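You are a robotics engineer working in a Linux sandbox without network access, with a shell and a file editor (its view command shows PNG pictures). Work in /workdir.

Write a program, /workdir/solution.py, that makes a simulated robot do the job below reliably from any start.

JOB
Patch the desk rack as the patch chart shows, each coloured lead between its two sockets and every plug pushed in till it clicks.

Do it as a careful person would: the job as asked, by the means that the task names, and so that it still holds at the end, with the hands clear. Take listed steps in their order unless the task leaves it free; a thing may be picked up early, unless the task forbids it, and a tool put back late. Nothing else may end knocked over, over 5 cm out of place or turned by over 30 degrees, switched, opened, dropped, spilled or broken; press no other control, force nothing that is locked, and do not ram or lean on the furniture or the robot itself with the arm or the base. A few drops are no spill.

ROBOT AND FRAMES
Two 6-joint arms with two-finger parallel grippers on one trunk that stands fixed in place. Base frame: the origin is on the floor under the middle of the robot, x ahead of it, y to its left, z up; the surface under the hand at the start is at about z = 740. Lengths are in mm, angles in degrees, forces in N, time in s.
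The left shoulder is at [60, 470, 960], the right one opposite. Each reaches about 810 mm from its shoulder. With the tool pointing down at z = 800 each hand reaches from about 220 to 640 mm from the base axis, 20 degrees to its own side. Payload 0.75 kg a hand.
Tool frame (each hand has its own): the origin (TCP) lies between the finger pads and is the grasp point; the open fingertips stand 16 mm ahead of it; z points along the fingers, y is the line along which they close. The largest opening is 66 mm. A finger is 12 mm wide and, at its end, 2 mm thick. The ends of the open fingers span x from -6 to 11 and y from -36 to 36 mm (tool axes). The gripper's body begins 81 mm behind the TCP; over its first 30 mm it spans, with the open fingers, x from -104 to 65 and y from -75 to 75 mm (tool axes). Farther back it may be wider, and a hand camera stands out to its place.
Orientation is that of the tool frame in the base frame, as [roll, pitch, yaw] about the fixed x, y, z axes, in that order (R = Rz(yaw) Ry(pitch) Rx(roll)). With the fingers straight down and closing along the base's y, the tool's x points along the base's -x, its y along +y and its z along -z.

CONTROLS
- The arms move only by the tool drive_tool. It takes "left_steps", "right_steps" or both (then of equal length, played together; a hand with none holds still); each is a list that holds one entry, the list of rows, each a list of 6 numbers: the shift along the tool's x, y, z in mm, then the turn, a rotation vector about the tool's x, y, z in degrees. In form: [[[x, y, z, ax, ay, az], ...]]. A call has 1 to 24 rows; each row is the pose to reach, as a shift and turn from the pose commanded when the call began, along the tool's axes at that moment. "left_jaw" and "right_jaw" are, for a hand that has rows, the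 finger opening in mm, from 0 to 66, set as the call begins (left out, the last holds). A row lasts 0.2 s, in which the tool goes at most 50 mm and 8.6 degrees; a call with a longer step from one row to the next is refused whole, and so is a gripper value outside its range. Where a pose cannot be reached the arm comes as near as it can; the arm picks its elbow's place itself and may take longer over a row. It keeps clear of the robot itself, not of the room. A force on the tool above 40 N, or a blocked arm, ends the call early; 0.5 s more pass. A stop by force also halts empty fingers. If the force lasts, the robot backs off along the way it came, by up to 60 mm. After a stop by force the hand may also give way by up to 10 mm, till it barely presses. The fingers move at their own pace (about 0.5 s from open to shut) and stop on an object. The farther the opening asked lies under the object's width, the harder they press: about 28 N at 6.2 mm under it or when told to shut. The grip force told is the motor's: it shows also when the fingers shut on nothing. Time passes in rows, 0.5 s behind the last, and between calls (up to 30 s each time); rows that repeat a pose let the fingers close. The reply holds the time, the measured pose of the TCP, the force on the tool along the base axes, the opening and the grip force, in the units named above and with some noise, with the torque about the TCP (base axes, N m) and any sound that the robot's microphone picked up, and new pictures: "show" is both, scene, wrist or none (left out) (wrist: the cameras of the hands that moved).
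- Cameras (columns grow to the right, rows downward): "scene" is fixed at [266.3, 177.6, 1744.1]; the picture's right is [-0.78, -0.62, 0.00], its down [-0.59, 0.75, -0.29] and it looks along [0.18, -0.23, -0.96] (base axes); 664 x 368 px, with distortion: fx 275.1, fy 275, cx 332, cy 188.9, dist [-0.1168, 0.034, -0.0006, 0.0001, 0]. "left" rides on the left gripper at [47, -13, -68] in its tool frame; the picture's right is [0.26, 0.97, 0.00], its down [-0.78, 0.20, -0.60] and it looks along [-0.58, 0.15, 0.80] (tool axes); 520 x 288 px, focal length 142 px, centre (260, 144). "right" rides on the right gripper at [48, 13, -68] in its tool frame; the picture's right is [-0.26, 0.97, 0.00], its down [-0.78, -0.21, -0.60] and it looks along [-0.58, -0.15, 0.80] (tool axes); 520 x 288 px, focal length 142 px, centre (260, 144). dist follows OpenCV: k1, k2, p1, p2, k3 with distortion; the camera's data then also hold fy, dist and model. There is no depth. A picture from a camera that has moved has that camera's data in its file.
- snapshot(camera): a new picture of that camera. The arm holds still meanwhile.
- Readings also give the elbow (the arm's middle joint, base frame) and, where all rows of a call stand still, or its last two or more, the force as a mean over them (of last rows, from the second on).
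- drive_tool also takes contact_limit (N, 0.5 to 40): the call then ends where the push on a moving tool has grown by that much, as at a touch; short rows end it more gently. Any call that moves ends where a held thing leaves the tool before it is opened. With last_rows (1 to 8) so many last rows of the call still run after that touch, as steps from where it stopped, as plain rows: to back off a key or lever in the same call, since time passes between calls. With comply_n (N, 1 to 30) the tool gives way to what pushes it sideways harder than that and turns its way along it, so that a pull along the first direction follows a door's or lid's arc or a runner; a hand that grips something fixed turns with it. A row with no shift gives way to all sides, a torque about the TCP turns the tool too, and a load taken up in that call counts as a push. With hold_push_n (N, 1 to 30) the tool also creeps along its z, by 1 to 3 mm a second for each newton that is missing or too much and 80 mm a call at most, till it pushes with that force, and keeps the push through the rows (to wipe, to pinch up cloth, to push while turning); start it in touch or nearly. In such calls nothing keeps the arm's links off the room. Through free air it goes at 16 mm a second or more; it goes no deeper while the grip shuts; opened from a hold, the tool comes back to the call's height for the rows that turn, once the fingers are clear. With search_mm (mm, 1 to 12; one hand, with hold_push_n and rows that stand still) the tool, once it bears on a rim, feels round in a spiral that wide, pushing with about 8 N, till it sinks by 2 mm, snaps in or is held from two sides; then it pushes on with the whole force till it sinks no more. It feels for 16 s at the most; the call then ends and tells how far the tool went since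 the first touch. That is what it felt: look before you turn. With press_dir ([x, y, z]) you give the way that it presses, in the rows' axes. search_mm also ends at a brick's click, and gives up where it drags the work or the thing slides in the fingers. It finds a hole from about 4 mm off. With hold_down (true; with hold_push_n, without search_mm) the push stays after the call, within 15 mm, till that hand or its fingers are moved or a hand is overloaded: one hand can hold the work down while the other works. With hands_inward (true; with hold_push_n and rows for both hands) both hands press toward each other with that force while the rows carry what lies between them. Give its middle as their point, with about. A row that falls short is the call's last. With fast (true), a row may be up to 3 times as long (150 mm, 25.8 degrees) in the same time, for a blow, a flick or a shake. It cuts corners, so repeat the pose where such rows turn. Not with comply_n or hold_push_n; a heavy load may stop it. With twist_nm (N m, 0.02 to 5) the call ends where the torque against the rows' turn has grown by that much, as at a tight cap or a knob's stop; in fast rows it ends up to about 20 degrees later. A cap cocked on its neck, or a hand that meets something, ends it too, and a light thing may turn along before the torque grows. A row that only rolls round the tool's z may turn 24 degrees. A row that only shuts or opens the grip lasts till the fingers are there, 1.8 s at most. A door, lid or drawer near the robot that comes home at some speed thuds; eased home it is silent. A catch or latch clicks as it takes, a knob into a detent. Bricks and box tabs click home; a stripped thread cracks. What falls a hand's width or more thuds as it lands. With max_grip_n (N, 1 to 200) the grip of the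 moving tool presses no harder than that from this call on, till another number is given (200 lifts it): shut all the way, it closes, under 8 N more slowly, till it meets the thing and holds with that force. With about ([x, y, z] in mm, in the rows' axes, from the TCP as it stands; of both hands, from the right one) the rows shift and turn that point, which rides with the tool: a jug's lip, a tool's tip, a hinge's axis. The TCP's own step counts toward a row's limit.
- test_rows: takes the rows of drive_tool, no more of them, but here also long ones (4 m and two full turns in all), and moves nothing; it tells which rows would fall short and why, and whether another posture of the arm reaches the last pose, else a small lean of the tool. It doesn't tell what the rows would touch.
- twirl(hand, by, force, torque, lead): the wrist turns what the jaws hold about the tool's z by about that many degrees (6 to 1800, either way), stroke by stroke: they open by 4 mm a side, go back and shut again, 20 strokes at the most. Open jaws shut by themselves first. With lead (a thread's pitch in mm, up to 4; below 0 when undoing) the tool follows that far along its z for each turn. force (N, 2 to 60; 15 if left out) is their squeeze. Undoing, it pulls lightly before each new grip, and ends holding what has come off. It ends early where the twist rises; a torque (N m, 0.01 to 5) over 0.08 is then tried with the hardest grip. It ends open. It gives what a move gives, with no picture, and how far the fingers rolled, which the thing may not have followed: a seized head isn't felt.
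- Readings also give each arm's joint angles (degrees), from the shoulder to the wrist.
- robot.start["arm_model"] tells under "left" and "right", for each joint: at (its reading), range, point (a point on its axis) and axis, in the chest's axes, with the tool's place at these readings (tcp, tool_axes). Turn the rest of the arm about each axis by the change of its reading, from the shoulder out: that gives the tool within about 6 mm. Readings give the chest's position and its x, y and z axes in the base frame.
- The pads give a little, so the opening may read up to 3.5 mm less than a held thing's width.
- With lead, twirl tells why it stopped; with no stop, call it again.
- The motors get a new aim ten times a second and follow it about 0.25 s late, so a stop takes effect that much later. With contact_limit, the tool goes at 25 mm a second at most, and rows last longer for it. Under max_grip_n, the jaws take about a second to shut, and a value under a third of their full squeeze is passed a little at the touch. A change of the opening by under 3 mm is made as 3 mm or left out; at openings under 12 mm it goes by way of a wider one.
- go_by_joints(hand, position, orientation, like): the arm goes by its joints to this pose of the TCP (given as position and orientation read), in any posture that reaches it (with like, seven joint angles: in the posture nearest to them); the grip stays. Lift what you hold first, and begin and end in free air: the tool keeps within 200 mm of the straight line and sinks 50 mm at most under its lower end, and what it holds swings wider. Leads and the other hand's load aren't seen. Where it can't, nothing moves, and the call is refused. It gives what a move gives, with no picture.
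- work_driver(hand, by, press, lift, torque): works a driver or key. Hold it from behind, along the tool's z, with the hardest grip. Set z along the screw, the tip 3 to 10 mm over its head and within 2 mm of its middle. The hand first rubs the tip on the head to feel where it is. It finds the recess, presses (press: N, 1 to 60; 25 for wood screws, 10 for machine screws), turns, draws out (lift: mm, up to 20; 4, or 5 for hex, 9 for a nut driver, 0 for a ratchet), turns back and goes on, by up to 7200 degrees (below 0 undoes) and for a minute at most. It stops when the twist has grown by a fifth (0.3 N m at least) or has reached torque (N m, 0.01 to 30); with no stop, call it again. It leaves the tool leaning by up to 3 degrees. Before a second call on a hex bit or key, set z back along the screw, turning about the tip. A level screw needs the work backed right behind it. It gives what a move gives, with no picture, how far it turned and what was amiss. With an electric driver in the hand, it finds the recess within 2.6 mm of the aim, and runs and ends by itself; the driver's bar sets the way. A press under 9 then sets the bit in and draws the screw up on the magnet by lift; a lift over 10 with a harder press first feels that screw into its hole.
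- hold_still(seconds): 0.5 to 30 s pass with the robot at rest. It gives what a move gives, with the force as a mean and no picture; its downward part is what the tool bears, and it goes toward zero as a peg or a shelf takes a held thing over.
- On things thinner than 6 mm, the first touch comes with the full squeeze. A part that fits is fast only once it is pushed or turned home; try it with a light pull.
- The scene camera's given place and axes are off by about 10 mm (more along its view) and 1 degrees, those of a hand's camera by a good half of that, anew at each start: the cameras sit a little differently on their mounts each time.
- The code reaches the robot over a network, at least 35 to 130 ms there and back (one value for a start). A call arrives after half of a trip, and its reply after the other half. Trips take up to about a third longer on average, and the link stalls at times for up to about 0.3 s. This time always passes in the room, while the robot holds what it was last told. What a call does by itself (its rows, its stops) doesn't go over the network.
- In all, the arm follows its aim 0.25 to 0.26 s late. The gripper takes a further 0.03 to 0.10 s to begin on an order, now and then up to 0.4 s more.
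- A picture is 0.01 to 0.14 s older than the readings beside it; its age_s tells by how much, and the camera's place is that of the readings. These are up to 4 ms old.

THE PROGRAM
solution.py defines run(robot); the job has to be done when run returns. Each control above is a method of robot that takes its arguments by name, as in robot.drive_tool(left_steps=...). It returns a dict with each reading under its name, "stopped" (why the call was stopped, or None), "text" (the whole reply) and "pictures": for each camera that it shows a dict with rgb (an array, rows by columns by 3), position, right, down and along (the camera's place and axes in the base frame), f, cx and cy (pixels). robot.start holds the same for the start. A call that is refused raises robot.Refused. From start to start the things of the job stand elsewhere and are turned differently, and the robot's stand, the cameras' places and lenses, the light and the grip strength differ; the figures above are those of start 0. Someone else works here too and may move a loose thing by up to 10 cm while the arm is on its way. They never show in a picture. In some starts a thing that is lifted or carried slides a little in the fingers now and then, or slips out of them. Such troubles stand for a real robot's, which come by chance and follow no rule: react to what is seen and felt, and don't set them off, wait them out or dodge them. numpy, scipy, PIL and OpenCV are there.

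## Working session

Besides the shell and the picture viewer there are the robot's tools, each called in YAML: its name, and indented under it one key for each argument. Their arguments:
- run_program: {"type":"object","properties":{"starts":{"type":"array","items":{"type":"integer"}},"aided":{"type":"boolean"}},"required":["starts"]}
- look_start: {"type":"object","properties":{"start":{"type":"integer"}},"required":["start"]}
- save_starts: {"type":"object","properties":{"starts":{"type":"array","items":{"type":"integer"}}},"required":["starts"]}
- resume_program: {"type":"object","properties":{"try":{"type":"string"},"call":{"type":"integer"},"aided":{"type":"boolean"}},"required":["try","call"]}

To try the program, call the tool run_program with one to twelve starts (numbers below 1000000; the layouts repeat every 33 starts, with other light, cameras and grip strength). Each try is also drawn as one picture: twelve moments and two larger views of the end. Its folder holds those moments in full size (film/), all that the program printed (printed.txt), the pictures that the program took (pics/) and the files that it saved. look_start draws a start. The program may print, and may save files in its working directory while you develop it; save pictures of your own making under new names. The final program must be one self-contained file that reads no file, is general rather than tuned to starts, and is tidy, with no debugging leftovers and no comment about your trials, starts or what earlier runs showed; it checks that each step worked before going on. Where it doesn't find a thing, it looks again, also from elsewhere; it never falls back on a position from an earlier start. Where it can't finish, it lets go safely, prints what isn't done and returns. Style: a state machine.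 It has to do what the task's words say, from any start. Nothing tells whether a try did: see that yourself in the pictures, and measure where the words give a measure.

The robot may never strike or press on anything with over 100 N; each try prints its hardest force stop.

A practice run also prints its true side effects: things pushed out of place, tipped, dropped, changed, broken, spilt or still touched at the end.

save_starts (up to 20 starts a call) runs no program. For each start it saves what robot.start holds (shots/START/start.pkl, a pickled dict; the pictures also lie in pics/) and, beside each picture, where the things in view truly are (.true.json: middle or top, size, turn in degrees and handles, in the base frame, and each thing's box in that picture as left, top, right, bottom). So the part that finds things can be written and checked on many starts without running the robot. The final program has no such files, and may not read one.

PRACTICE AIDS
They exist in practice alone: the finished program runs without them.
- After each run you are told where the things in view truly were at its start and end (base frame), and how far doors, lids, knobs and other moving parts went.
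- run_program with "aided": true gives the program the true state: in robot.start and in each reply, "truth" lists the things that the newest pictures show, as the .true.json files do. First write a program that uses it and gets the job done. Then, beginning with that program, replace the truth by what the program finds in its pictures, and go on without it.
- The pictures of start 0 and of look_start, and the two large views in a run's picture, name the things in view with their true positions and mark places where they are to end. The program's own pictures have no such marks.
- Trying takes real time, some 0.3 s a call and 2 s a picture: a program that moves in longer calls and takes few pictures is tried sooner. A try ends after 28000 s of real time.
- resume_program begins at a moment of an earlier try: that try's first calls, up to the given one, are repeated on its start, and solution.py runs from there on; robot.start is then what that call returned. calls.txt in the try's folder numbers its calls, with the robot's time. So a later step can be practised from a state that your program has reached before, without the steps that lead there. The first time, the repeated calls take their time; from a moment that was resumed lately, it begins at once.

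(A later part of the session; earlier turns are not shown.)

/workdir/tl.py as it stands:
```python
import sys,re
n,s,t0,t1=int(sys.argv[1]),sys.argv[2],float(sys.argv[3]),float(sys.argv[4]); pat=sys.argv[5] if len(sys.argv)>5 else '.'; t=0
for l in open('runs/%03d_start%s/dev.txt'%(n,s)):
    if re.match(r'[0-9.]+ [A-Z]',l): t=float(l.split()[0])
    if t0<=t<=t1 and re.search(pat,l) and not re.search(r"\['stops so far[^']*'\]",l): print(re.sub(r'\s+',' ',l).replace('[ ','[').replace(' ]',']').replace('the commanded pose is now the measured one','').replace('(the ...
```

```bash
cd /workdir; cat src/m_job.py
```

```text
# ---------------------------------------------------------------- the job

DESK_HEIGHT = 740.0
CARRY_HEIGHT = 64.0      # of a held plug's axis over the desk
PATIENCE = 9            # setbacks after which a socket is given up
MOST_STATES = 600

# Places of the TCP for looking: x from the rack's face, y from the robot's middle toward the arm's own side,
# height over the desk, then the tool's yaw and lean.
RACK_VIEWS = ((-190, 250, 210, 0, 60), (-110, 70, 150, 0, 50), (-130, 170, 110, 0, 42), (-100, 300, 120, 0, 45),
              (-130, 130, 190, 0, 55))
CHART_VIEWS = ((0, 150, 305, 0, 88), (-10, 70, 305, 0, 88), (-20, 240, 315, 0, 86), (-50, 130, 330, 0, 85))
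DESK_VIEWS = ((-205, 280, 185, -12, 34), (-170, 110, 130, -12, 30), (-250, 300, 200, -12, 22), (-90, 200, 160, 10, 30))
LOOP_VIEWS = [(-185, y, 95, 0, 15) for y in (350, 250, 150, 50)]
ASIDE = (-205, 420, 200, 0, 34)

# Aims round a socket's middle (y, z), tried one after another while the tip bears on the rim.
AIMS = ((0, 0), (0, 0), (0, -2.2), (0, 2.2), (2.2, 0), (-2.2, 0))


class Job:
    """The state machine: each state is a method that returns the next state, or None at the end."""

    def __init__(self, robot):
        self.robot = robot
        self.arms = [Arm(robot, hand) for hand in HANDS]
        self.scene = Picture(robot.start["pictures"]["scene"])
        self.chart = {}                 # the colour that belongs in each socket
        self.filled = {}                # the colour that is in each socket
        self.doubtful = set()           # those whose plug is to be looked at
        self.home = set()               # those whose plug was seen to be home since a hand last worked
        self.setbacks = Counter()       # by socket; None counts the others
        self.phantoms = []              # colours and poses of plugs that a closer look didn't bear out
        self.snags = []                 # places where a grip failed
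        self.pictures = []              # of the desk, from the latest survey
        self.ends = []                  # how the plugs lie and their leads are wound
        self.unread = []                # pairs of leads of which it isn't known how they are wound
        self.handled = None             # the lead that a hand has worked on since the latest survey
        self.planner = None
        self.arm = self.socket = None   # the arm at work, and the socket that it works for
        self.plug = self.index = None   # the plug that it takes, and which of the ends that is
        self.spot = None                # where to park it if it isn't to go in yet
        self.grip = self.held = None    # the grip on it, and its pose in the tool frame
        self.attempt = None             # the place of a grip that is being tried
        self.roll, self.aims = 0.0, list(AIMS)
        self.states = self.stops = self.studies = 0

    @property
    def colour(self):
        return self.chart[self.socket]

    def run(self):
        state = self.find_rack
        while state and self.states < MOST_STATES + 30:
            self.states += 1
            try:
                state = state()
            except (Interrupted, np.linalg.LinAlgError) as why:
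                self.stops += 1
                state = self.setback(f"{state.__name__} ended early: {why}", self.recover)
        self.report()

    def setback(self, why, state):
        self.setbacks[self.socket] += 1
        print(why if self.socket is None else f"{self.colour} plug for socket {self.socket + 1}: {why}")
        return state

    def report(self):
        missing = [f"{colour} plug in socket {s + 1}" for s, colour in self.chart.items() if s not in self.home]
        if not self.chart:
            print("Not done: nothing is patched, since the rack or its chart wasn't made out.")
        else:
            print("Not done or not confirmed: " + ", ".join(missing) if missing else "All leads are patched.")

    # ------------------------------------------------------------ getting to know the place

    def travel(self, arm, x, y, z, yaw, lean, jaw=14, show=False):
        place = [x, arm.side * y - arm.errors.origin[1], z]
        arm.go(Pose(place, tool_axes(arm.side * yaw, lean)), jaw=jaw, show=show)

    def view_from(self, arm, view, jaw=14):
        self.travel(arm, *view, jaw=jaw, show=True)
        picture = arm.look()
        for socket in self.filled:
            mask_plug(picture, in_socket(socket, HOME_DEPTH), True)
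        return picture

    def make_room(self, arm, *places):
        """Take the other hand aside if it is near one of these places along the rack."""
        other = self.arms[arm is self.arms[0]]
        if min(other.side * (other.tool.p[1] - y) for y in places) < 230:
            self.travel(other, *ASIDE)

    def find_rack(self):
        """Find the rack in the scene picture."""
        origin = search_rack(self.scene, DESK_HEIGHT)
        camera, _, value, _ = track_rack(self.scene, self.scene.pose.shifted(-origin), np.diag([12, 12, 12, 1, 1, 1]) ** 2)
        origin[:2] = (self.scene.pose @ camera.inv()).p[:2]
        for arm in self.arms:
            arm.errors = Errors(arm.kinematics, origin, 20)
        if value > 18:
            return self.calibrate if all(arm.mount for arm in self.arms) else self.find_cameras
        return self.setback("The rack doesn't show in the scene picture.", self.clear_view)

    def clear_view(self):
        """Take the hands out of the scene camera's way."""
        if self.setbacks[None] > 4:
            return None
        for arm in self.arms:
            arm.glide(arm.route(arm.q, arm.kinematics.place(arm.reading.p + arm.side * 60 * Y + 15 * Z, arm.q)))
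        self.scene = Picture(self.robot.snapshot(camera="scene")["pictures"]["scene"])
        return self.find_rack

    def find_cameras(self):
        """Find where the hand cameras truly sit from their pictures of the open fingers."""
        for arm in self.arms:
            for shift in (30, 60, 90, None):
                if arm.calibrate_mount() or shift is None:
                    break
                arm.slide(arm.tool.shifted(arm.side * shift * Y), jaw=66, show=True)
        return self.calibrate

    def calibrate(self):
        """Let each arm learn its own errors by looking at the rack from several places."""
        for arm in self.arms:
            self.travel(arm, -200, 330, 230, 0, 30, jaw=66)
        for arm in self.arms:
            sightings = 0
            for view in RACK_VIEWS:
                if sightings < 3:
                    self.view_from(arm, view)
                    sightings += arm.sees_rack
            self.view_from(arm, DESK_VIEWS[0])
            if sightings < 2:
                return self.setback(f"The {arm.hand} hand's camera doesn't make out the rack.", self.clear_view)
        return self.survey if self.chart else self.read_chart

    def read_chart(self):
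        """Look at the chart with one hand after the other, till every dot is clear."""
        odds = 0.0
        for view, arm in product(CHART_VIEWS, self.arms):
            x, y, *rest = view
            odds = odds + read_dots(self.view_from(arm, (x, y + arm.side * arm.errors.origin[1], *rest)))
            self.view_from(arm, DESK_VIEWS[0])
            self.chart = chart_from(odds) or {}
            if self.chart:
                self.planner = Planner(self.arms, self.chart)
                self.ends = separate_leads(sorted(set(self.chart.values())))
                return self.survey
        return self.finish

    def study_leads(self):
        """Look at the leads' loops from close by, to see which lie on others or are hooked into them."""
        self.studies += 1
        pictures = []
        for arm in self.arms:
            pictures += [self.view_from(arm, view, jaw=66) for view in LOOP_VIEWS]
            self.travel(arm, *DESK_VIEWS[0])
        for leads in self.unread:
            middle = sum(loop_of(lead)[1] for lead in leads) / 2
            pictures.sort(key=lambda picture: abs(picture.camera(70 * Z)[1] - middle))
            for lead, other, marks in zip(leads, leads[::-1], read_marks(pictures + self.pictures, leads)):
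                for end, mark in zip((end for end in self.ends if end.colour == lead.colour), marks):
                    end.marks[other.colour] = mark
        return self.survey

    def survey(self):
        """Find the plugs that still lie on the desk and choose the next move."""
        self.arm = self.socket = self.attempt = None
        self.stops = 0
        for arm in self.arms:
            if arm.popped:
                arm.popped, self.doubtful = False, set(self.filled)
        wanted = [s for s in self.chart if s not in self.filled and self.setbacks[s] < PATIENCE]
        if self.states > MOST_STATES:
            return self.finish
        if self.doubtful or not wanted:
            self.doubtful = self.doubtful or {s for s in self.filled if s not in self.home and self.setbacks[s] < PATIENCE}
            return self.inspect if self.doubtful else self.finish
        before = self.ends
        loose = self.find_all()
        self.unread = close_pairs(loose, stirred(before, self.ends) - {self.handled})
        self.handled = None
        if self.unread and self.studies < 4:
            return self.study_leads
        step = self.planner.first_step(self.ends[:len(loose) + len(self.filled)], wanted)
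        if step is None:
            self.setbacks.update(3 * wanted)
            self.phantoms.clear()
            return self.setback("No plug that is still wanted shows on the desk.", self.survey)
        self.index, self.socket, self.spot = step
        self.plug = loose[self.index][1]
        return self.approach if self.choose_grip(self.arms, self.pictures) else self.survey

    def find_all(self):
        """The colours and poses of the loose plugs, from as many views as it takes; they come first among the ends."""
        needed = Counter(colour for socket, colour in self.chart.items() if socket not in self.filled)
        self.pictures = [self.view_from(arm, DESK_VIEWS[0]) for arm in self.arms]
        for view in DESK_VIEWS[1:] + (None,):
            loose = [(colour, plug) for colour, count in needed.items() for plug in find_loose(
                self.pictures, colour, count, [pose for name, pose in self.phantoms if name == colour])]
            if len(loose) == sum(needed.values()) or view is None:
                break
            for arm in self.arms:
                self.pictures.append(self.view_from(arm, view))
                self.travel(arm, *DESK_VIEWS[0])
        seen = [End(colour, float(plug(-55 * X)[1]), 27 * abs(plug.R[1, 0]), [
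            least_costs(plug_grips(arm, self.pictures, colour, plug, self.filled, self.snags)) for arm in self.arms])
            for colour, plug in loose]
        seen += [End(colour, float(SOCKETS[socket, 1]), 0.0, None, socket) for socket, colour in self.filled.items()]
        self.ends = followed(self.ends, seen)
        return loose

    # ------------------------------------------------------------ taking a plug up

    def choose_grip(self, arms, pictures):
        """Settle the grip on the chosen plug, and so the arm. Returns whether there is one."""
        self.grip = best_grip(arms, pictures, self.colour, self.plug, self.socket, self.spot, self.filled, self.snags)
        if self.grip is None:
            self.snags.append(self.plug(-50 * X))
            self.phantoms.append((self.colour, self.plug))
            return self.setback("there is no room for the hand", False)
        self.arm = self.grip.arm
        return True

    def approach(self):
        """Look at the plug from above it, and settle the grip on what that shows."""
        arm, tool = self.arm, self.plug @ self.grip.pose
        self.attempt = self.plug(-self.grip.behind * X)
        self.make_room(arm, tool.p[1], SOCKETS[self.socket, 1] if self.spot is None else self.spot)
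        arm.go(hovering(tool), work=tool, jaw=66, show=True)
        picture = arm.look()
        seen = locate_plug(picture, self.plug, self.colour)
        if seen is None:
            self.phantoms.append((self.colour, self.plug))
            return self.survey
        self.plug, self.handled = resting(seen), self.colour
        if not self.choose_grip([arm], [picture]):
            return self.survey
        return self.drag if self.grip.obstruction >= BURIED else self.grasp

    def drag(self):
        """Pull a plug out from under what covers it, by a free part of its cable."""
        arm = self.arm
        self.home.clear()
        behind = self.plug(-130 * X)
        views = [Pose([x, behind[1], z], tool_axes(0, 24)) for x, z in ((-200, 110), (-190, 135), (-160, 135))]
        arm.go(min(views, key=lambda view: arm.posture(view)[0] >= HOPELESS), jaw=66, show=True)
        picture = arm.look()
        tool = cable_grip(arm, picture, self.colour, self.plug, self.filled, self.snags)
        if tool is None:
            return self.grasp
        self.setbacks[self.socket] += 1
        self.attempt = tool.p * [1, 1, 0] + PLUG_HEIGHT * Z
        arm.go(tool.shifted(HOVER * Z), tool.shifted(14 * Z), work=tool, jaw=OPENING)
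        arm.slide(tool.shifted(-0.7 * Z), pace=4, learn=False)
        arm.relax(jaw=0, rows=6)
        if not 2 < arm.width < 8:
            return self.miss(f"the fingers shut to {arm.width} mm on its cable")
        raised = arm.tool.shifted(2 * Z)
        arm.slide(raised, raised.shifted(way_out(arm, picture, tool, self.colour, self.plug, self.filled)), pace=6, learn=False)
        return self.withdraw

    def grasp(self):
        """Go down round the plug and shut the fingers."""
        arm, grip = self.arm, self.grip
        self.home.clear()
        tool = off_desk(self.plug @ grip.pose)
        self.attempt = self.plug(-grip.behind * X)
        arm.go(hovering(tool), tool.shifted(16 * Z), work=tool, jaw=OPENING, show=True)
        picture = arm.look()
        seen, turned = (recognise_plug(picture, way, self.colour, [3, 3, 1.5, 0.1, 2, 3]) for way in either_way(self.plug))
        if seen.likeness < max(0.45, turned.likeness - 0.1) or seen.agreeing < 20:
            return self.miss("it isn't where it was")
        plug = resting(seen.plug)
        enough = max(bite(as_held(grip.pose.inv())) - 3 - 0.7 * self.setbacks[self.socket], 1.0)
        for above in (14, 3):
            tool = off_desk(plug @ grip.pose)
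            arm.slide(tool.shifted(above * Z), tool, pace=4, learn=False)
            if arm.tool.p[2] > tool.p[2] + 1.0:
                arm.slide(tool.shifted(-0.7 * Z), learn=False)
            picture = arm.look()
            mask_plug(picture, plug, False)
            seen = recognise_plug(picture, plug, self.colour, [2, 2, 1.2, 0.1, 2, 2])
            plug = seen.plug if seen.agreeing > 20 else plug
            held = arm.tool.inv() @ plug
            if abs(held(-grip.behind * X)[1]) < 6 and bite(as_held(held)) > enough:
                break
            plug = resting(plug)
        else:
            return self.miss("the fingers don't get down round it")
        arm.relax(jaw=0, rows=6)
        if not 10 < arm.width < 14.5:
            return self.miss(f"the fingers shut to {arm.width} mm")
        self.held, self.attempt = as_held(held, centred=True), None
        self.phantoms.clear()
        return self.lift

    def miss(self, why):
        self.snags.append(self.attempt)
        return self.setback(why, self.withdraw)

    def lift(self):
        """Take the plug out from under whatever is above it, and up."""
        arm = self.arm
        raised = arm.tool.shifted(4 * Z)
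        free = raised.shifted(way_up(arm.tool, self.held, self.filled))
        arm.slide(raised, free, rise=CARRY_HEIGHT - free(self.held(-50 * X))[2], pace=9, show=True)
        picture = arm.look()
        if not self.see_held(picture):
            return self.setback("it isn't in the fingers", self.withdraw)
        self.shed(picture)
        return self.carry if self.spot is None and self.grip.handy else self.lay_down

    def shed(self, picture):
        """Draw the held plug back from under a lead that has come up on it."""
        arm = self.arm
        plug = arm.tool @ self.held
        covered = covered_length(picture, plug, self.colour, self.grip.behind)
        back = arm.tool.shifted(-(covered + 25) * heading(yaw_of(plug)))
        if covered and arm.posture(back)[0] + crowding(back, self.filled) < HOPELESS:
            arm.slide(back, pace=8)

    def see_held(self, picture):
        """Measure how the plug sits in the fingers. Returns whether it is there."""
        arm = self.arm
        prior = arm.tool @ self.held
        mask_plug(picture, prior, False)
        seen = recognise_plug(picture, prior, self.colour, [3, 0.4, 2, 0.1, 5, 0.7])
        if seen.agreeing < 54:
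            wide = recognise_plug(picture, prior, self.colour, [10, 0.6, 4, 0.1, 14, 1.5])
            seen = max(seen, wide, key=lambda sighting: sighting.agreeing)
        if seen.likeness > 0.45 and seen.agreeing > 31:
            self.held = as_held(arm.tool.inv() @ seen.plug)
        return 8 < arm.width < 14.5 and seen.likeness > 0.3

    def note_crossings(self, y):
        """Keep in mind what the held plug goes across on its way to y along the rack."""
        self.ends = moved(self.ends, self.index, self.ends[self.index]._replace(y=float(y)), True)

    def lay_down(self):
        """Put the plug on a clear part of the desk: at its parking spot, else about where it came from."""
        self.setbacks[self.socket] += 0.5
        y = self.plug(-55 * X)[1] if self.spot is None else self.spot
        self.planner.parked[self.colour].append(y)
        yaw = springing(self.ends, self.index, y)
        tool = free_spot(self.arm, self.pictures, self.colour, self.plug, self.held, y, yaw, self.filled)
        if tool is None:
            return self.put_back
        self.note_crossings(tool(self.held(-55 * X))[1])
        return self.set_down(tool)

    def put_back(self):
        """Put the plug down where it came from."""
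        place = level(self.plug)
        return self.set_down(off_desk(place.shifted(min(-25 - place.p[0], 0) * X) @ self.held.inv()))

    def set_down(self, tool):
        arm = self.arm
        self.make_room(arm, tool.p[1])
        arm.go(tool.shifted((CARRY_HEIGHT - PLUG_HEIGHT) * Z), work=tool, pace=20)
        arm.slide(tool.shifted(0.7 * Z), pace=7, learn=False)
        self.held = None
        arm.relax(jaw=OPENING)
        arm.slide(arm.tool.shifted(3 * Z), learn=False)
        arm.relax(jaw=widest_opening(arm.tool, self.filled), rows=4)
        return self.withdraw

    def withdraw(self):
        """Open the fingers and take the hand up."""
        arm = self.arm
        self.held = None
        if arm.width < OPENING - 3:
            arm.relax(jaw=OPENING, rows=4)
        ways = (-arm.tool.R[:, 2], Z, Z + X / 2)[min(self.stops // 2, 2):]
        clear = min((arm.tool.shifted(30 * way) for way in ways), key=lambda pose: arm.posture(pose)[0] >= HOPELESS)
        arm.slide(clear, rise=95 - clear.p[2], pace=12)
        return self.survey

    # ------------------------------------------------------------ plugging it in

    def goal(self, depth):
        """The tool's pose with the held plug's tip that far into the socket."""
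        return in_socket(self.socket, depth, self.roll).shifted(np.r_[0, self.aims[0]]) @ self.held.inv()

    def tip(self):
        """Where the held plug's tip is, from the mouth of its socket."""
        return self.arm.tool(self.held.p) - SOCKETS[self.socket]

    def fits(self):
        """Whether the plug is held so that the hand can push it home."""
        tool = self.goal(HOME_DEPTH + 1)
        return crowding(tool, set(self.filled) - {self.socket}) + self.arm.posture(tool)[0] < UNFIT

    def carry(self):
        """Bring the plug in front of its socket."""
        arm, socket = self.arm, self.socket
        cost, self.roll = best_roll(arm, self.held, socket, self.filled)
        if cost > min(AWKWARD + 3 + 4 * self.setbacks[socket], UNFIT):
            return self.lay_down
        self.aims = list(AIMS)
        self.note_crossings(SOCKETS[socket, 1])
        above = self.goal(-26).shifted((CARRY_HEIGHT - SOCKETS[socket, 2]) * Z)
        arm.go(above, self.goal(-20), work=self.goal(HOME_DEPTH), pace=20, show=True)
        return self.enter

    def enter(self):
        """Line the tip up with the socket and feed it in."""
        arm = self.arm
        for depth in (-11, -4, None):
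            is_there = self.see_held(arm.look())
            if arm.width < 2:
                return self.setback("it has left the fingers", self.withdraw)
            if not (is_there and self.fits()):
                del self.aims[1:]
                return self.back_out
            if depth is not None:
                arm.slide(self.goal(depth), pace=3, show=True)
        arm.settle(self.goal(-2.5), self.held.p, np.array([0.25, 1, 1]), 0.9)
        arm.slide(self.goal(8), pace=2, learn=False)
        return self.push if self.tip()[0] > 5.2 else self.back_out

    def back_out(self):
        """Draw the plug back, to try the next aim or, when none is left, a new grip."""
        arm = self.arm
        arm.relax()
        arm.slide(arm.tool.shifted(-max(self.tip()[0] + 18, 0) * X), pace=4, show=True, learn=False)
        self.filled.pop(self.socket, None)
        self.doubtful.discard(self.socket)
        if len(self.aims) > 1:
            self.aims.pop(0)
            return self.enter
        arm.slide(arm.tool.shifted(-10 * X), rise=CARRY_HEIGHT - SOCKETS[0, 2])
        return self.setback("it doesn't go in", self.lay_down)

    def push(self):
        """Push harder and harder along the socket's axis till the plug clicks."""
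        arm = self.arm
        arm.clicked = False
        self.filled[self.socket] = self.colour
        self.doubtful.add(self.socket)
        for force in (5, 9, 13, 16, 18.5, 21, 23.5, 26, 28, 30, 32):
            arm.press(self.goal(min(self.tip()[0] + 1, HOME_DEPTH + 1)), self.held(-self.grip.behind * X), force)
            depth = self.tip()[0]
            if arm.clicked or (force >= 18 and depth < 12) or depth > HOME_DEPTH + 3 or arm.force[0] < -32:
                break
        return self.release if arm.clicked or self.tip()[0] > 14 else self.back_out

    def release(self):
        """Let go of the plug and see whether it is home."""
        arm, socket = self.arm, self.socket
        self.held = None
        arm.relax()
        arm.relax(jaw=OPENING, rows=4)
        arm.slide(arm.tool.shifted(-30 * arm.tool.R[:, 2]), pace=8, show=True)
        plug = self.plug_in(arm.look(), socket)
        if arm.clicked and plug and self.is_home(plug, socket):
            self.doubtful.remove(socket)
        return self.withdraw

    # ------------------------------------------------------------ checking and mending

    def plug_in(self, picture, socket):
        """The plug that a picture shows in a socket, however deep, or None."""
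        sightings = [recognise_plug(picture, in_socket(socket, depth), self.chart[socket], spread)
                     for depth, spread in ((HOME_DEPTH - 2, [4, 1, 1, 0.1, 1.5, 1.5]), (12, [6, 2, 2, 0.1, 5, 4]))]
        seen = sightings[sightings[1].agreeing > sightings[0].agreeing + 8]
        there = np.linalg.norm(seen.plug.p[1:] - SOCKETS[socket, 1:]) < 9 and seen.plug.p[0] > SOCKETS[socket, 0]
        return seen.plug if there and seen.likeness > 0.4 and seen.agreeing > 25 else None

    def is_home(self, plug, socket):
        return plug(-40 * X)[0] + 40 - SOCKETS[socket, 0] > HOME_DEPTH - 1.9

    def inspect(self):
        """Look at a plug in its socket: it may be home, want another push, or have come out."""
        socket = self.socket = min(self.doubtful)
        views = [(arm, Pose([x, SOCKETS[socket, 1] + arm.side * aside, 105], tool_axes(0, 30, -arm.side * roll)), cost)
                 for arm in self.arms
                 for x, aside, roll, cost in ((-50, 0, 10, 0), (-40, 20, 25, 1), (-65, -20, -10, 1.5), (-60, 40, 35, 2))]
        for arm, pose, _ in sorted(views, key=lambda view: view[0].posture(view[1])[0] + view[2])[:3]:
            self.arm = arm
            self.make_room(arm, pose.p[1])
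            arm.go(pose, jaw=66, show=True)
            plug = self.plug_in(arm.look(), socket)
            if plug:
                break
        self.doubtful.remove(socket)
        if plug is None:
            del self.filled[socket]
            return self.setback("it isn't in its socket", self.survey)
        if not self.is_home(plug, socket):
            self.plug, self.spot = plug, None
            self.index = int(np.argmin([abs(end.y - SOCKETS[socket, 1]) + 1e4 * (end.colour != self.colour) for end in self.ends]))
            return self.setback("it isn't home", self.regrip if self.setbacks[socket] < PATIENCE else self.survey)
        self.home.add(socket)
        return self.inspect if self.doubtful else self.survey

    def regrip(self):
        """Take a plug that is partly in by the taper at its rear, which can't slip through the fingers."""
        behind, plug = 73.0, self.plug
        held = as_held(grip_pose(behind, 30).inv())
        options = [(*best_roll(arm, held, self.socket, self.filled), arm) for arm in self.arms]
        cost, self.roll, arm = min(options, key=lambda option: option[0])
        if cost >= HOPELESS:
            return self.setback("no hand reaches it", self.survey)
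        self.travel(self.arm, *DESK_VIEWS[0])
        self.arm, self.grip = arm, Grip(cost, 0.0, arm, held.inv(), behind, True)
        self.make_room(arm, SOCKETS[self.socket, 1])
        self.home.clear()
        for away in (70, 22, 0):
            tool = Pose(plug.p, rot(unrot(plug.R) * [0, 1, 1]) @ rot(self.roll * X)) @ held.inv()
            if away > 50:
                arm.go(tool.shifted(-away * tool.R[:, 2]), work=tool, jaw=OPENING, show=True)
            else:
                arm.slide(tool.shifted(-away * tool.R[:, 2]), pace=6, show=True)
            picture = arm.look()
            mask_plug(picture, plug, False)
            plug = self.plug_in(picture, self.socket) or plug
        arm.relax(jaw=0, rows=6)
        if not 8 < arm.width < 14.5:
            return self.setback(f"the fingers shut to {arm.width} mm", self.withdraw)
        self.held, self.aims = as_held(arm.tool.inv() @ plug, centred=True), list(AIMS)
        return self.push

    def recover(self):
        """After a move that ended early: bring a plug that is still held to a safe place, or take the hand up."""
        if self.setbacks[None] > 2 * PATIENCE:
            return None
        if self.arm is None or self.stops > 7:
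            return self.survey if self.chart else self.clear_view
        arm = self.arm
        if self.held is None:
            self.snags += [] if self.attempt is None else [self.attempt]
            return self.withdraw
        holding = arm.width > 2 and self.stops < 4
        depth, *aside = self.tip()
        if np.linalg.norm(aside) < 12 and depth > -12:
            return self.back_out if holding and (depth < 14 or self.socket not in self.filled) else self.withdraw
        return self.put_back if holding else self.withdraw

    def finish(self):
        """Take both hands away from the work."""
        self.arm = self.socket = None
        for arm in self.arms:
            self.travel(arm, *DESK_VIEWS[0])
        return None


def run(robot):
    Job(robot).run()
```

```bash
cd /workdir; python tl.py 023 40 200 700 'loose|plan|GRASP|free_spot|FAIL|LAY|CARRY|roll' | cut -c1-260 | head -60; cat devlog.py | head -120
```

```text
 loose [35, 36] r(-106,84,-8) r(-98,136,-8) y(-29,366,1) y(-35,418,1) b(-64,-207,-2) b(-60,-156,-3) w(-70,2,-3) w(-71,-52,-0) g(-23,-293,-9) g(-31,-343,-8) 
 plan [] 36.2 r144>1 r92>2 w5>6 b-153~-121 b-205>9 b-153>5 y365>3 y417>4 w-52~-105 g-284~-255 g-335>11 g-284>7 w-52>10 
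234.7 GRASP left red->1 cost 0.08 obs 0.00 behind 42 spot None at [-98.56 136.26] yaw -8 
249.1 CARRY 
262.3 PUSH tip [7.29 -0. -1.12] F [-0.6 -1.4 -1.8] roll 10 
 loose [45, 46] r(-121,71,-64) y(-35,421,4) y(-29,364,-1) b(-64,-206,-2) b(-60,-155,-2) w(-71,-51,-0) w(-70,-0,-1) g(-31,-345,-9) g(-23,-294,-10) 
 plan [] 37.1 r121>2 b-153>5 b-205>9 g-336~-365 g-284>11 w1>6 w-51>10 g-336>7 y365>3 y417>4 
300.2 GRASP left red->2 cost 1.11 obs 0.00 behind 42 spot None at [-121.84 71.66] yaw -64 
314.5 CARRY 
327.9 PUSH tip [6.65 0.14 -1.04] F [0.1 -0.5 -2.2] roll 0 
 loose [55, 56] y(-29,365,0) y(-35,417,0) b(-60,-157,-3) b(-65,-209,-4) w(-71,-52,-1) w(-70,-1,-2) g(-23,-293,-9) g(-32,-346,-11) 
 plan [] 36.4 b-153>5 b-205>9 g-336~-365 g-284>11 w1>6 w-51>10 g-336>7 y365>3 y417>4 
363.5 GRASP right blue->5 cost 0.01 obs 0.00 behind 42 spot None at [-60.83 -157.84] yaw -5 
375.6 CARRY 
375.6 LAY_DOWN 
 free_spot -153.30835276577403 (array([-30.11, -152.98, 6.8]), 0) 
 loose [61, 62] y(-29,366,1) y(-35,419,2) b(-30,-155,-2) b(-64,-207,-2) w(-70,0,-1) w(-71,-52,-1) g(-23,-293,-10) g(-31,-345,-10) 
 plan [] 35.8 b-153>5 b-205>9 g-336~-365 g-284>11 w1>6 w-51>10 y365>3 y417>4 g-336>7 
409.3 GRASP right blue->5 cost 0.01 obs 0.00 behind 42 spot None at [-30.71 -155.71] yaw -3 
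422.5 CARRY 
422.5 LAY_DOWN 
 free_spot -152.8970711326461 (array([-30.15, -152.45, 6.8]), 0) 
 loose [67, 68] y(-35,419,3) y(-29,366,1) b(-30,-154,-2) b(-65,-207,-2) w(-72,-52,-1) w(-70,-1,-2) g(-32,-344,-9) g(-23,-293,-10) 
 plan [] 35.8 b-153>5 b-205>9 g-336~-365 g-284>11 w1>6 w-51>10 g-336>7 y365>3 y417>4 
456.1 GRASP right blue->5 cost 0.01 obs 0.00 behind 42 spot None at [-30.86 -156.36] yaw -3 
469.3 CARRY 
469.3 LAY_DOWN 
 free_spot -153.26180637997595 (array([-30.14, -152.85, 6.8]), 0) 
 loose [73, 74] y(-29,366,1) y(-35,420,2) b(-64,-208,-2) b(-31,-154,-2) w(-71,-52,-1) w(-70,-1,-1) g(-31,-344,-9) g(-23,-293,-9) 
 plan [] 35.8 b-152>5 b-206>9 g-336~-365 g-284>11 w1>6 w-52>10 y365>3 y417>4 g-336>7 
502.6 GRASP right blue->5 cost 0.01 obs 0.00 behind 42 spot None at [-31.05 -155.56] yaw -3 
516.0 CARRY 
516.0 LAY_DOWN 
 free_spot -152.36582884662485 (array([-30.21, -151.75, 6.8]), 1) 
 loose [79, 80] y(-35,418,1) y(-28,364,-0) b(-30,-153,-1) b(-64,-209,-4) w(-70,-1,-2) w(-71,-52,-1) g(-23,-293,-9) g(-32,-345,-10) 
 plan [] 35.9 b-151>5 b-205>9 g-335~-365 g-284>11 w1>6 w-51>10 g-335>7 y364>3 y417>4 
549.6 GRASP right blue->5 cost 0.01 obs 0.00 behind 42 spot None at [-30.55 -154.3] yaw -3 
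561.4 CARRY 
561.4 LAY_DOWN 
 free_spot -151.83599770502875 (array([-30.23, -151.16, 6.8]), 1) 
 loose [85, 86] y(-35,417,1) y(-28,365,0) b(-30,-153,-1) b(-64,-209,-4) w(-71,-49,-1) w(-70,2,-3) g(-23,-293,-9) g(-32,-343,-8) 
 plan [] 36.1 b-152>5 b-205>9 g-335~-365 g-284>11 w5>6 w-48>10 g-335>7 y365>3 y417>4 
595.0 GRASP right blue->5 cost 0.01 obs 0.00 behind 42 spot None at [-30.45 -154.36] yaw -3 
608.2 CARRY 
608.2 LAY_DOWN 
 free_spot -151.95366858505375 (array([-30.23, -151.29, 6.8]), 1) 
 loose [91, 92] y(-29,367,2) y(-35,420,3) b(-63,-210,-4) b(-30,-154,-1) w(-71,-52,-1) w(-70,0,-1) g(-31,-344,-9) g(-23,-294,-10) 
 plan [] 35.8 b-152>5 b-206>9 g-336~-365 g-284>11 w1>6 w-51>10 g-336>7 y365>3 y417>4 
641.6 GRASP right blue->5 cost 0.01 obs 0.00 behind 42 spot None at [-30.79 -155.88] yaw -3 
653.3 CARRY 
653.3 LAY_DOWN 
 free_spot -152.73432084416845 (array([-30.2 , -152.15, 6.8]), 1) 
 loose [97, 98] y(-29,365,0) y(-34,419,2) b(-63,-210,-4) b(-30,-155,-2) w(-71,-50,-2) w(-69,2,-2) g(-23,-294,-10) g(-31,-344,-9) 
 plan [] 36.1 b-152>5 b-206>9 g-336~-365 g-284>11 w4>6 w-48>10 y365>3 y417>4 g-336>7 
687.7 GRASP right blue->5 cost 0.01 obs 0.00 behind 42 spot None at [-30.48 -155.02] yaw -3 


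import pickle, time as _time
LOGS=[]
np.set_printoptions(suppress=True,precision=2,linewidth=200)
def plain(x):
    if isinstance(x,Pose): return (x.p,x.R)
    if isinstance(x,dict): return {a:plain(b) for a,b in x.items()}
    return x
CUR={'state':'','job':None,'arm':None,'looks':0}
def LOG(arm,kind,pics=None,**k):
    rep={a:b for a,b in arm.reply.items() if a!='pictures'}
    LOGS.append(plain(dict(kind=kind,state=CUR['state'],h=arm.hand,q=arm.q.copy(),rep=rep,pics=pics,mount=arm.mount,tool=arm.tool if arm.errors else None,**k)))
def P(*a):
    open('dev.txt','a').write(' '.join(str(x) for x in a)+'\n')
def _wrap(owner,name,after):
    f=getattr(owner,name) if owner else globals()[name]
    def g(*a,**k):
        r=f(*a,**k); after(r,*a,**k); return r
    g.__name__=name
    setattr(owner,name,g) if owner else globals().__setitem__(name,g)
def _take(r,arm,reply):
    if hasattr(arm,'errors'):
        CUR['arm']=arm
        ex=[l for l in reply['text'].split('\n') if not l.startswith(('left','right','chest','time','stops so far'))]
        if ex: P('    !',reply['time'],ex)
        LOG(arm,'take')
_wrap(Arm,'take',_take)
_wrap(Arm,'glide',lambda r,arm,path,*a,**k:LOG(arm,'glide',target=path[-1],bias=arm.bias,band=arm.band,command=arm.command))
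def _look(r,arm,*a):
    CUR['looks']+=1; r.n=CUR['looks']
    LOG(arm,'look',pics=arm.reply['pictures'][arm.hand],camera=r.camera,n=r.n,sees=arm.sees_rack,seated=set(CUR['job'].filled),origin=arm.errors.origin,ekf=arm.errors.state)
    if CUR['state'] in('calibrate',): P('  look',r.n,arm.hand,arm.sees_rack,CUR.get('track'))
_wrap(Arm,'look',_look)
_wrap(None,'track_rack',lambda r,*a:CUR.__setitem__('track',(round(r[2]),round(float(r[3]),2))))
def _rec(r,pic,prior,colour,spread):
    arm=CUR['arm']; p=r[0]; it=arm.tool.inv()@p
    LOG(arm,'plug',plug=p,prior=prior,colour=colour,n=pic.n,like=r.likeness,agree=r.agreeing,spread=spread)
    P('  see',pic.n,CUR['track'],colour,'like %.2f'%r.likeness,r.agreeing,'tip',p.p,'ax',np.array([yaw_of(p),np.degrees(p.R[2,0])]),'inhand',it.p,np.degrees([it.R[1,0],np.arctan2(it.R[2,0],it.R[0,0])]),'w',arm.width)
_wrap(None,'recognise_plug',_rec)
_wrap(Arm,'settle',lambda r,arm,pose,point,*a:P('  settle %.2f'%r,arm.tool(point)-pose(point),'q',arm.q))
def _press(r,arm,pose,point,force):
    j=CUR['job']; P('  press',force,(arm.tool@j.held).p-SOCKETS[j.socket],'F',arm.force,arm.width,arm.clicked)
_wrap(Arm,'press',_press)
def _first(loose,job):
    LOG(CUR['arm'],'loose',loose=[(c,plain(p)) for c,p in loose],views=[p.n for p in CUR['job'].pictures])
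    P('  loose',[p.n for p in CUR['job'].pictures],' '.join('%s(%.0f,%.0f,%.0f)'%(c[0],*p.p[:2],yaw_of(p)) for c,p in loose))
_wrap(Job,'find_all',_first)
#SCRIPT
_wrap(Planner,'first_step',lambda r,pl,ends,w:LOG(CUR['arm'],'plan',ends=[tuple(e._replace(taking=e.taking and [tuple(t) for t in e.taking])) for e in ends],step=r))
def _wind(ends):
    return ' '.join('%s%s=%d'%(a[0],b[0],winding(ends,a,b)) for a,b in combinations(sorted({e.colour for e in ends}),2) if winding(ends,a,b)>1)
_wrap(Planner,'first_step',lambda r,pl,ends,w:P('  plan [%s] %.1f'%(_wind(ends),pl.plan.cost),' '.join('%s%.0f%s'%(ends[k].colour[0],ends[k].y,'>%d'%so if sp is None else '~%.0f'%sp) for k,so,sp in pl.plan.moves)))
_wrap(None,'read_marks',lambda r,p,leads:P('  marks',leads[0][0],leads[1][0],r))
_wrap(None,'covered_length',lambda r,*a:r and P('  COVERED',r))
_wrap(Arm,'hop',lambda r,arm,q:P('  hop',q,arm.q))
_wrap(None,'way_out',lambda r,*a:P('  way_out',r))
_wrap(None,'cable_grip',lambda r,*a:P('  cable_grip',r and (r.p,yaw_of(r))))
_wrap(None,'free_spot',lambda r,arm,pics,c,plug,held,y,yaw,f:P('  free_spot',y,r and ((r@held).p,round(yaw_of(r@held)))))
def _state(name):
    f=getattr(Job,name)
    def g(self):
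        CUR['state']=name; CUR['job']=self; m=self; t=CUR['arm'].reply['time'] if CUR['arm'] else 0
        extra=''
        if name in('approach','grasp','drag'): extra='%s %s->%d cost %.2f obs %.2f behind %d spot %s at %s yaw %.0f'%(m.arm.hand,m.colour,m.socket,m.grip.cost,m.grip.obstruction,m.grip.behind,m.spot if m.spot is None else round(m.spot),m.plug.p[:2],yaw_of(m.plug))
        if name in('push','back_out') and self.held: extra='tip %s F %s roll %d'%((m.arm.tool@self.held).p-SOCKETS[m.socket],m.arm.force,self.roll)
        P(t,name.upper(),extra)
        try: return f(self)
        except Interrupted as e: P('  INTERRUPTED',e); raise
    g.__name__=name; setattr(Job,name,g)
for _n in 'find_rack read_chart survey approach grasp lay_down withdraw carry enter back_out push release recover inspect regrip finish study_leads calibrate find_cameras clear_view lift drag put_back'.split():
    if hasattr(Job,_n): _state(_n)
_wrap(Job,'setback',lambda r,self,why,state:P('  FAIL',why))
_wrap(None,'read_dots',lambda r,p:P('  dots',p.n,''.join('RYBWG-'[k] if v>0.9 else 'rybwg_'[k] if v>0 else '?' for k,v in zip(r.argmax(1),r.max(1)))))
_wrap(None,'find_chart',lambda r,p:P('  chart',r[0].minus(p.camera),'%.2f'%r[1]))
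_wrap(None,'fit_mount',lambda r,*a:P('  mount %.2f'%r[1]))
_wrap(None,'way_up',lambda r,tool,held,f:P('  way_up',r,'bite %.1f'%bite(held)))
_run=run
def print(*a):
    if a[0].startswith(('All','Not')): __import__('builtins').print(a[0][:150])
def run(robot):
    t=_time.process_time()
    if 'IDS' in globals(): CUR['start']=IDS[min(IDS,key=lambda k:np.linalg.norm(np.array(k)-robot.start['right_position']))]
    try: _run(robot)
    finally:
        P('cpu',_time.process_time()-t); pickle.dump(LOGS,open('log.pkl','wb'))
```

```bash
cd /workdir; cat src/j_grips.py
```

```text
# ---------------------------------------------------------------- grips

OPENING = 24.0
HOVER = 55.0        # of the hand over its place for a grip
GRIP_PLACES = {42.0: 0.0, 49.0: 0.15, 57.0: 0.4, 66.0: 0.6, 72.0: 1.0}     # behind the tip, with their costs
AWKWARD = 5.0       # the cost from which on a plug is better laid down and taken anew
UNFIT = 15.0        # the cost from which on a grip isn't used for pushing at all
BURIED = 3.0        # the cost of what is in the way from which on a plug is first pulled out by its cable

# Lean and turn of the hand, and their cost; a grip that costs AWKWARD or more can't push a plug in.
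GRIP_STYLES = ((30, 0, 0.0), (24, 0, 0.2), (10, 0, AWKWARD), (10, 180, AWKWARD + 1))

# The pose is the tool's, in the frame of what it takes.
Grip = namedtuple("Grip", "cost obstruction arm pose behind handy")
Taking = namedtuple("Taking", "somehow handily")


def hand_points(opening):
    """Points on and between the fingers and on the gripper's body, in the tool frame."""
    fingers = [(x, share * (opening / 2 + 1.9 + 0.4 * t), 16 - t)
               for t in (0, 8, 16, 26, 38, 50) for x in (-1.2 - 0.35 * t, 3.5 - 0.07 * t, 8.5 + 0.21 * t)
               for share in np.linspace(-1, 1, 13)]
    body = [*product((-104, -75), (-25, -8, 8, 25), (-81, -111)), *product((-20, 20), (-75, -55, 55, 75), [-81]),
            *product([65], (-30, 30), [-68])]
    return np.array(fingers + body, float)


HAND_POINTS = hand_points(OPENING)


def intrusion(points, filled, margin):
    """How far points reach into a margin round the plugs in these sockets and their stiff cable ends, or under them."""
    x, y, z = points.T
    depths = [np.minimum(np.minimum(radius - np.abs(y - SOCKETS[socket, 1]), radius + SOCKETS[socket, 2] - z), x + length)
              for socket in filled for radius, length in ((6.5, 60.0), (3.0, 98.0))]
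    return max(np.max(depths) + margin, 0.0) if depths else 0.0


def crowding(tool, filled):
    """The cost of a tool pose for coming close to plugs in their sockets, to the rack or to the desk."""
    points = tool(HAND_POINTS)
    x, _, z = points.T
    if np.minimum(x + 5, RACK_TOP + 5 - z).max() > 0 or z[HAND_POINTS[:, 2] < -60].min() < 10:
        return HOPELESS
    depth = intrusion(points, filled, 4.0)
    return (depth / 3) ** 2 + 20 * (depth > 5.5)


def widest_opening(tool, filled):
    """How far the fingers can open at a pose without meeting the desk or plugs in their sockets."""
    for opening in (50, 42, 34):
        points = tool(hand_points(opening))
        if points[:, 2].min() > 1.5 and not intrusion(points, filled, 2.0):
            return opening
    return OPENING


def hovering(tool):
    """The pose above a grip from which to look at it, with the wide open fingers clear of the rack."""
    near = tool(hand_points(66))[:, 0].max() > -15
    return tool.shifted((RACK_TOP + 18 if near else HOVER) * Z)


def grip_pose(behind, lean, roll=0.0, turn=0.0):
    """The tool's pose in the frame of a plug that lies on the desk, with the open fingertips just off the desk."""
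    axes = tool_axes(turn, lean, roll)
    lowest = (HAND_POINTS[HAND_POINTS[:, 2] == 16] @ axes.T)[:, 2].min()
    reach = (0.3 - PLUG_HEIGHT - lowest) / np.cos(np.radians(roll))
    contact = np.array([3.0, 0, (reach + 3.0 * np.sin(np.radians(lean))) / np.cos(np.radians(lean))])
    return Pose(-behind * X - axes @ contact, axes)


def off_desk(tool):
    """The tool's pose, raised if need be till the fingertips clear the desk."""
    return tool.shifted(max(0.3 - tool(HAND_POINTS)[:, 2].min(), 0) * Z)


def as_held(plug, centred=False):
    """A plug's pose in the tool frame, rolled about its own axis till its y lies along the line of the jaws."""
    keep = np.array([1, not centred, 1])
    axis = unit(plug.R[:, 0] * keep)
    up = unit(np.cross(axis, -Y * np.sign(axis[0])))
    return Pose(plug.p * keep, np.stack([axis, np.cross(up, axis), up], 1))


def bite(held):
    """How far the fingertips reach past the axis of a held plug."""
    return -held.inv()([(-1.2, 0, 16), (8.5, 0, 16)])[:, 2].min()


def best_roll(arm, held, socket, filled):
    """The least cost of pushing a held plug home in a socket, and the roll about its axis that has it."""
    options = []
    for roll in -arm.side * np.array([0, -10, 10, 18, 26, 33, 40]):
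        tool = in_socket(socket, HOME_DEPTH + 1, roll) @ held.inv()
        options.append((arm.posture(tool)[0] + crowding(tool, set(filled) - {socket}) + (roll / 32) ** 2, roll))
    return min(options)


def way_up(tool, held, filled):
    """The least shift along the desk after which the hand and its plug can rise freely."""
    body = (tool @ held)(-np.arange(0, 100, 5)[:, None] * X)

    def cost(shift):
        return (max(body[:, 0].max() + shift[0] + 18, 0) ** 2 / 9 + (intrusion(body + shift, filled, 10.0) / 2) ** 2
                + crowding(tool.shifted(shift), filled) + np.hypot(shift[0], 1.5 * shift[1]) / 25)

    return min(np.array(list(product(range(0, -101, -5), (0, -8, 8, -16, 16), [0]))), key=cost)


def clutter(pictures, points, colours, own=None):
    """How surely a lead of these colours covers each point, in the picture that shows it freest.

    own gives the colour of the lead that is to be taken, and points along its part that doesn't count."""
    values = [np.full(len(points), np.nan)]
    for picture in pictures:
        uv = picture.project(picture.camera, points)
        counts = True
        if own:
            sight = unit(points - picture.camera.p)
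            counts = np.linalg.norm(np.cross(own[1][:, None] - picture.camera.p, sight), axis=-1).min(0) > 9.5
        value = sum(picture.paint_at(PAINT[name], uv) * (counts if own and name in (own[0], "white") else 1)
                    for name in colours)
        values.append(np.where(picture.free(uv, 0), value, np.nan))
    values = np.fmin.reduce(values)
    return np.maximum(np.where(np.isnan(values), 0.0, values) - 0.3, 0).mean()


def patch(xs, half_width, z):
    return np.array(list(product(xs, np.arange(-half_width, half_width + 0.1, 1.5), [z])))


def hindrance(pictures, place, own, raised, snags):
    """The cost of a grip for what lies where the fingertips go, what hangs where the fingers lean, and grips that failed."""
    below = clutter(pictures, place(patch(np.arange(-8, 8.1, 2), 15, -1.5)), LEAD_COLOURS, own)
    above = clutter(pictures, place(patch(np.arange(-26, 0, 2), 18, 17)), raised, own)
    return 25 * below + 15 * above + 3.5 * sum(np.exp(-(np.linalg.norm(place.p - snag) / 11) ** 2) for snag in snags)


def grips_at(arm, thing, behind, obstruction, filled):
    """For each style, the best grip that far behind the origin of a thing."""
    for lean, turn, extra in GRIP_STYLES:
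        grips = []
        for roll in (0, -7, 7, -13, 13):
            pose = grip_pose(behind, lean, roll, turn)
            in_the_way = min(obstruction + crowding(thing @ pose, filled), 2.5 * BURIED)
            cost = arm.posture(thing @ pose)[0] + (roll / 11) ** 2 + extra + GRIP_PLACES.get(behind, 0) + in_the_way
            grips.append(Grip(cost, in_the_way, arm, pose, behind, extra < AWKWARD))
        yield min(grips, key=lambda grip: grip.cost)


def plug_grips(arm, pictures, colour, plug, filled, snags):
    """The ways for an arm to take a plug; filled gives the colours in the sockets."""
    own = colour, plug(-np.arange(0, 125, 4)[:, None] * X)
    across = clutter(pictures, plug(patch(np.r_[-78:-65:2, -49:-28:2], 3, 6)), [name for name in LEAD_COLOURS if name != colour])
    grips = []
    for behind in GRIP_PLACES:
        obstruction = 30 * across + hindrance(pictures, plug @ Pose(-behind * X), own, set(filled.values()), snags)
        grips += grips_at(arm, plug, behind, obstruction, filled)
    return grips


def least_costs(grips, saving=0.0):
    """The least cost among some grips, and among those of them that can push a plug in."""
    costs = [(max(grip.cost - saving, 0.2), grip.handy) for grip in grips]
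    return Taking(min(cost for cost, _ in costs), min(cost for cost, handy in costs if handy))


def cable_grip(arm, picture, colour, plug, filled, snags):
    """The tool's pose for taking a plug's cable at a free place, or None."""
    points = trace_cable([picture], colour, plug, 17)
    shows = paint_seen([picture], colour, points)
    best = HOPELESS / 4, None
    for k in range(2, len(points) - 2):
        along = points[k - 1] - points[k + 1]
        place = Pose([*points[k, :2], PLUG_HEIGHT], rot(np.degrees(np.arctan2(along[1], along[0])) * Z))
        if shows[k - 1:k + 2].mean() > 0.7 and place.p[0] > DESK_FRONT + 55:
            obstruction = hindrance([picture], place, (colour, points), set(filled.values()), snags)
            for grip in grips_at(arm, place, 0.0, obstruction, filled):
                cost = 0.3 * grip.cost + grip.obstruction + k / 8
                best = min(best, (cost, place @ grip.pose), key=lambda entry: entry[0])
    return best[1]


def way_out(arm, picture, tool, colour, plug, filled):
    """The pull on a cable after which its plug, trailing behind, lies freest."""
    middle = plug(-50 * X)
    distance = np.linalg.norm(tool.p - middle)
    others = [name for name in LEAD_COLOURS if name != colour]

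    def cost(pull):
        end = tool.p + pull
        axis = unit(middle - end) * [1, 1, 0]
        after = Pose([*(end + (distance + 50) * axis)[:2], PLUG_HEIGHT], rot(np.degrees(np.arctan2(axis[1], axis[0])) * Z))
        way = np.linspace(tool.p, end, 10)[:, None] * [1, 1, 0] + patch([0], 12, 5)
        return (arm.posture(tool.shifted(pull))[0] / 3 + sum(3 * np.exp(-((after(-55 * X)[1] - SOCKETS[s, 1]) / 30) ** 2) for s in filled)
                + 25 * clutter([picture], after(patch(np.arange(-85, 0, 4), 12, 0)), others)
                + 25 * clutter([picture], way.reshape(-1, 3), others) + crowding(tool.shifted(pull), filled)
                + max(DESK_FRONT + 25 - end[0], 0) / 5 + max(after.p[0] - plug.p[0] + 45, 0) / 10
                + 1 - unit(pull) @ unit(tool.p - middle))

    return min((length * heading(yaw) for length in (50, 70, 90) for yaw in range(90, 271, 15)), key=cost)
```

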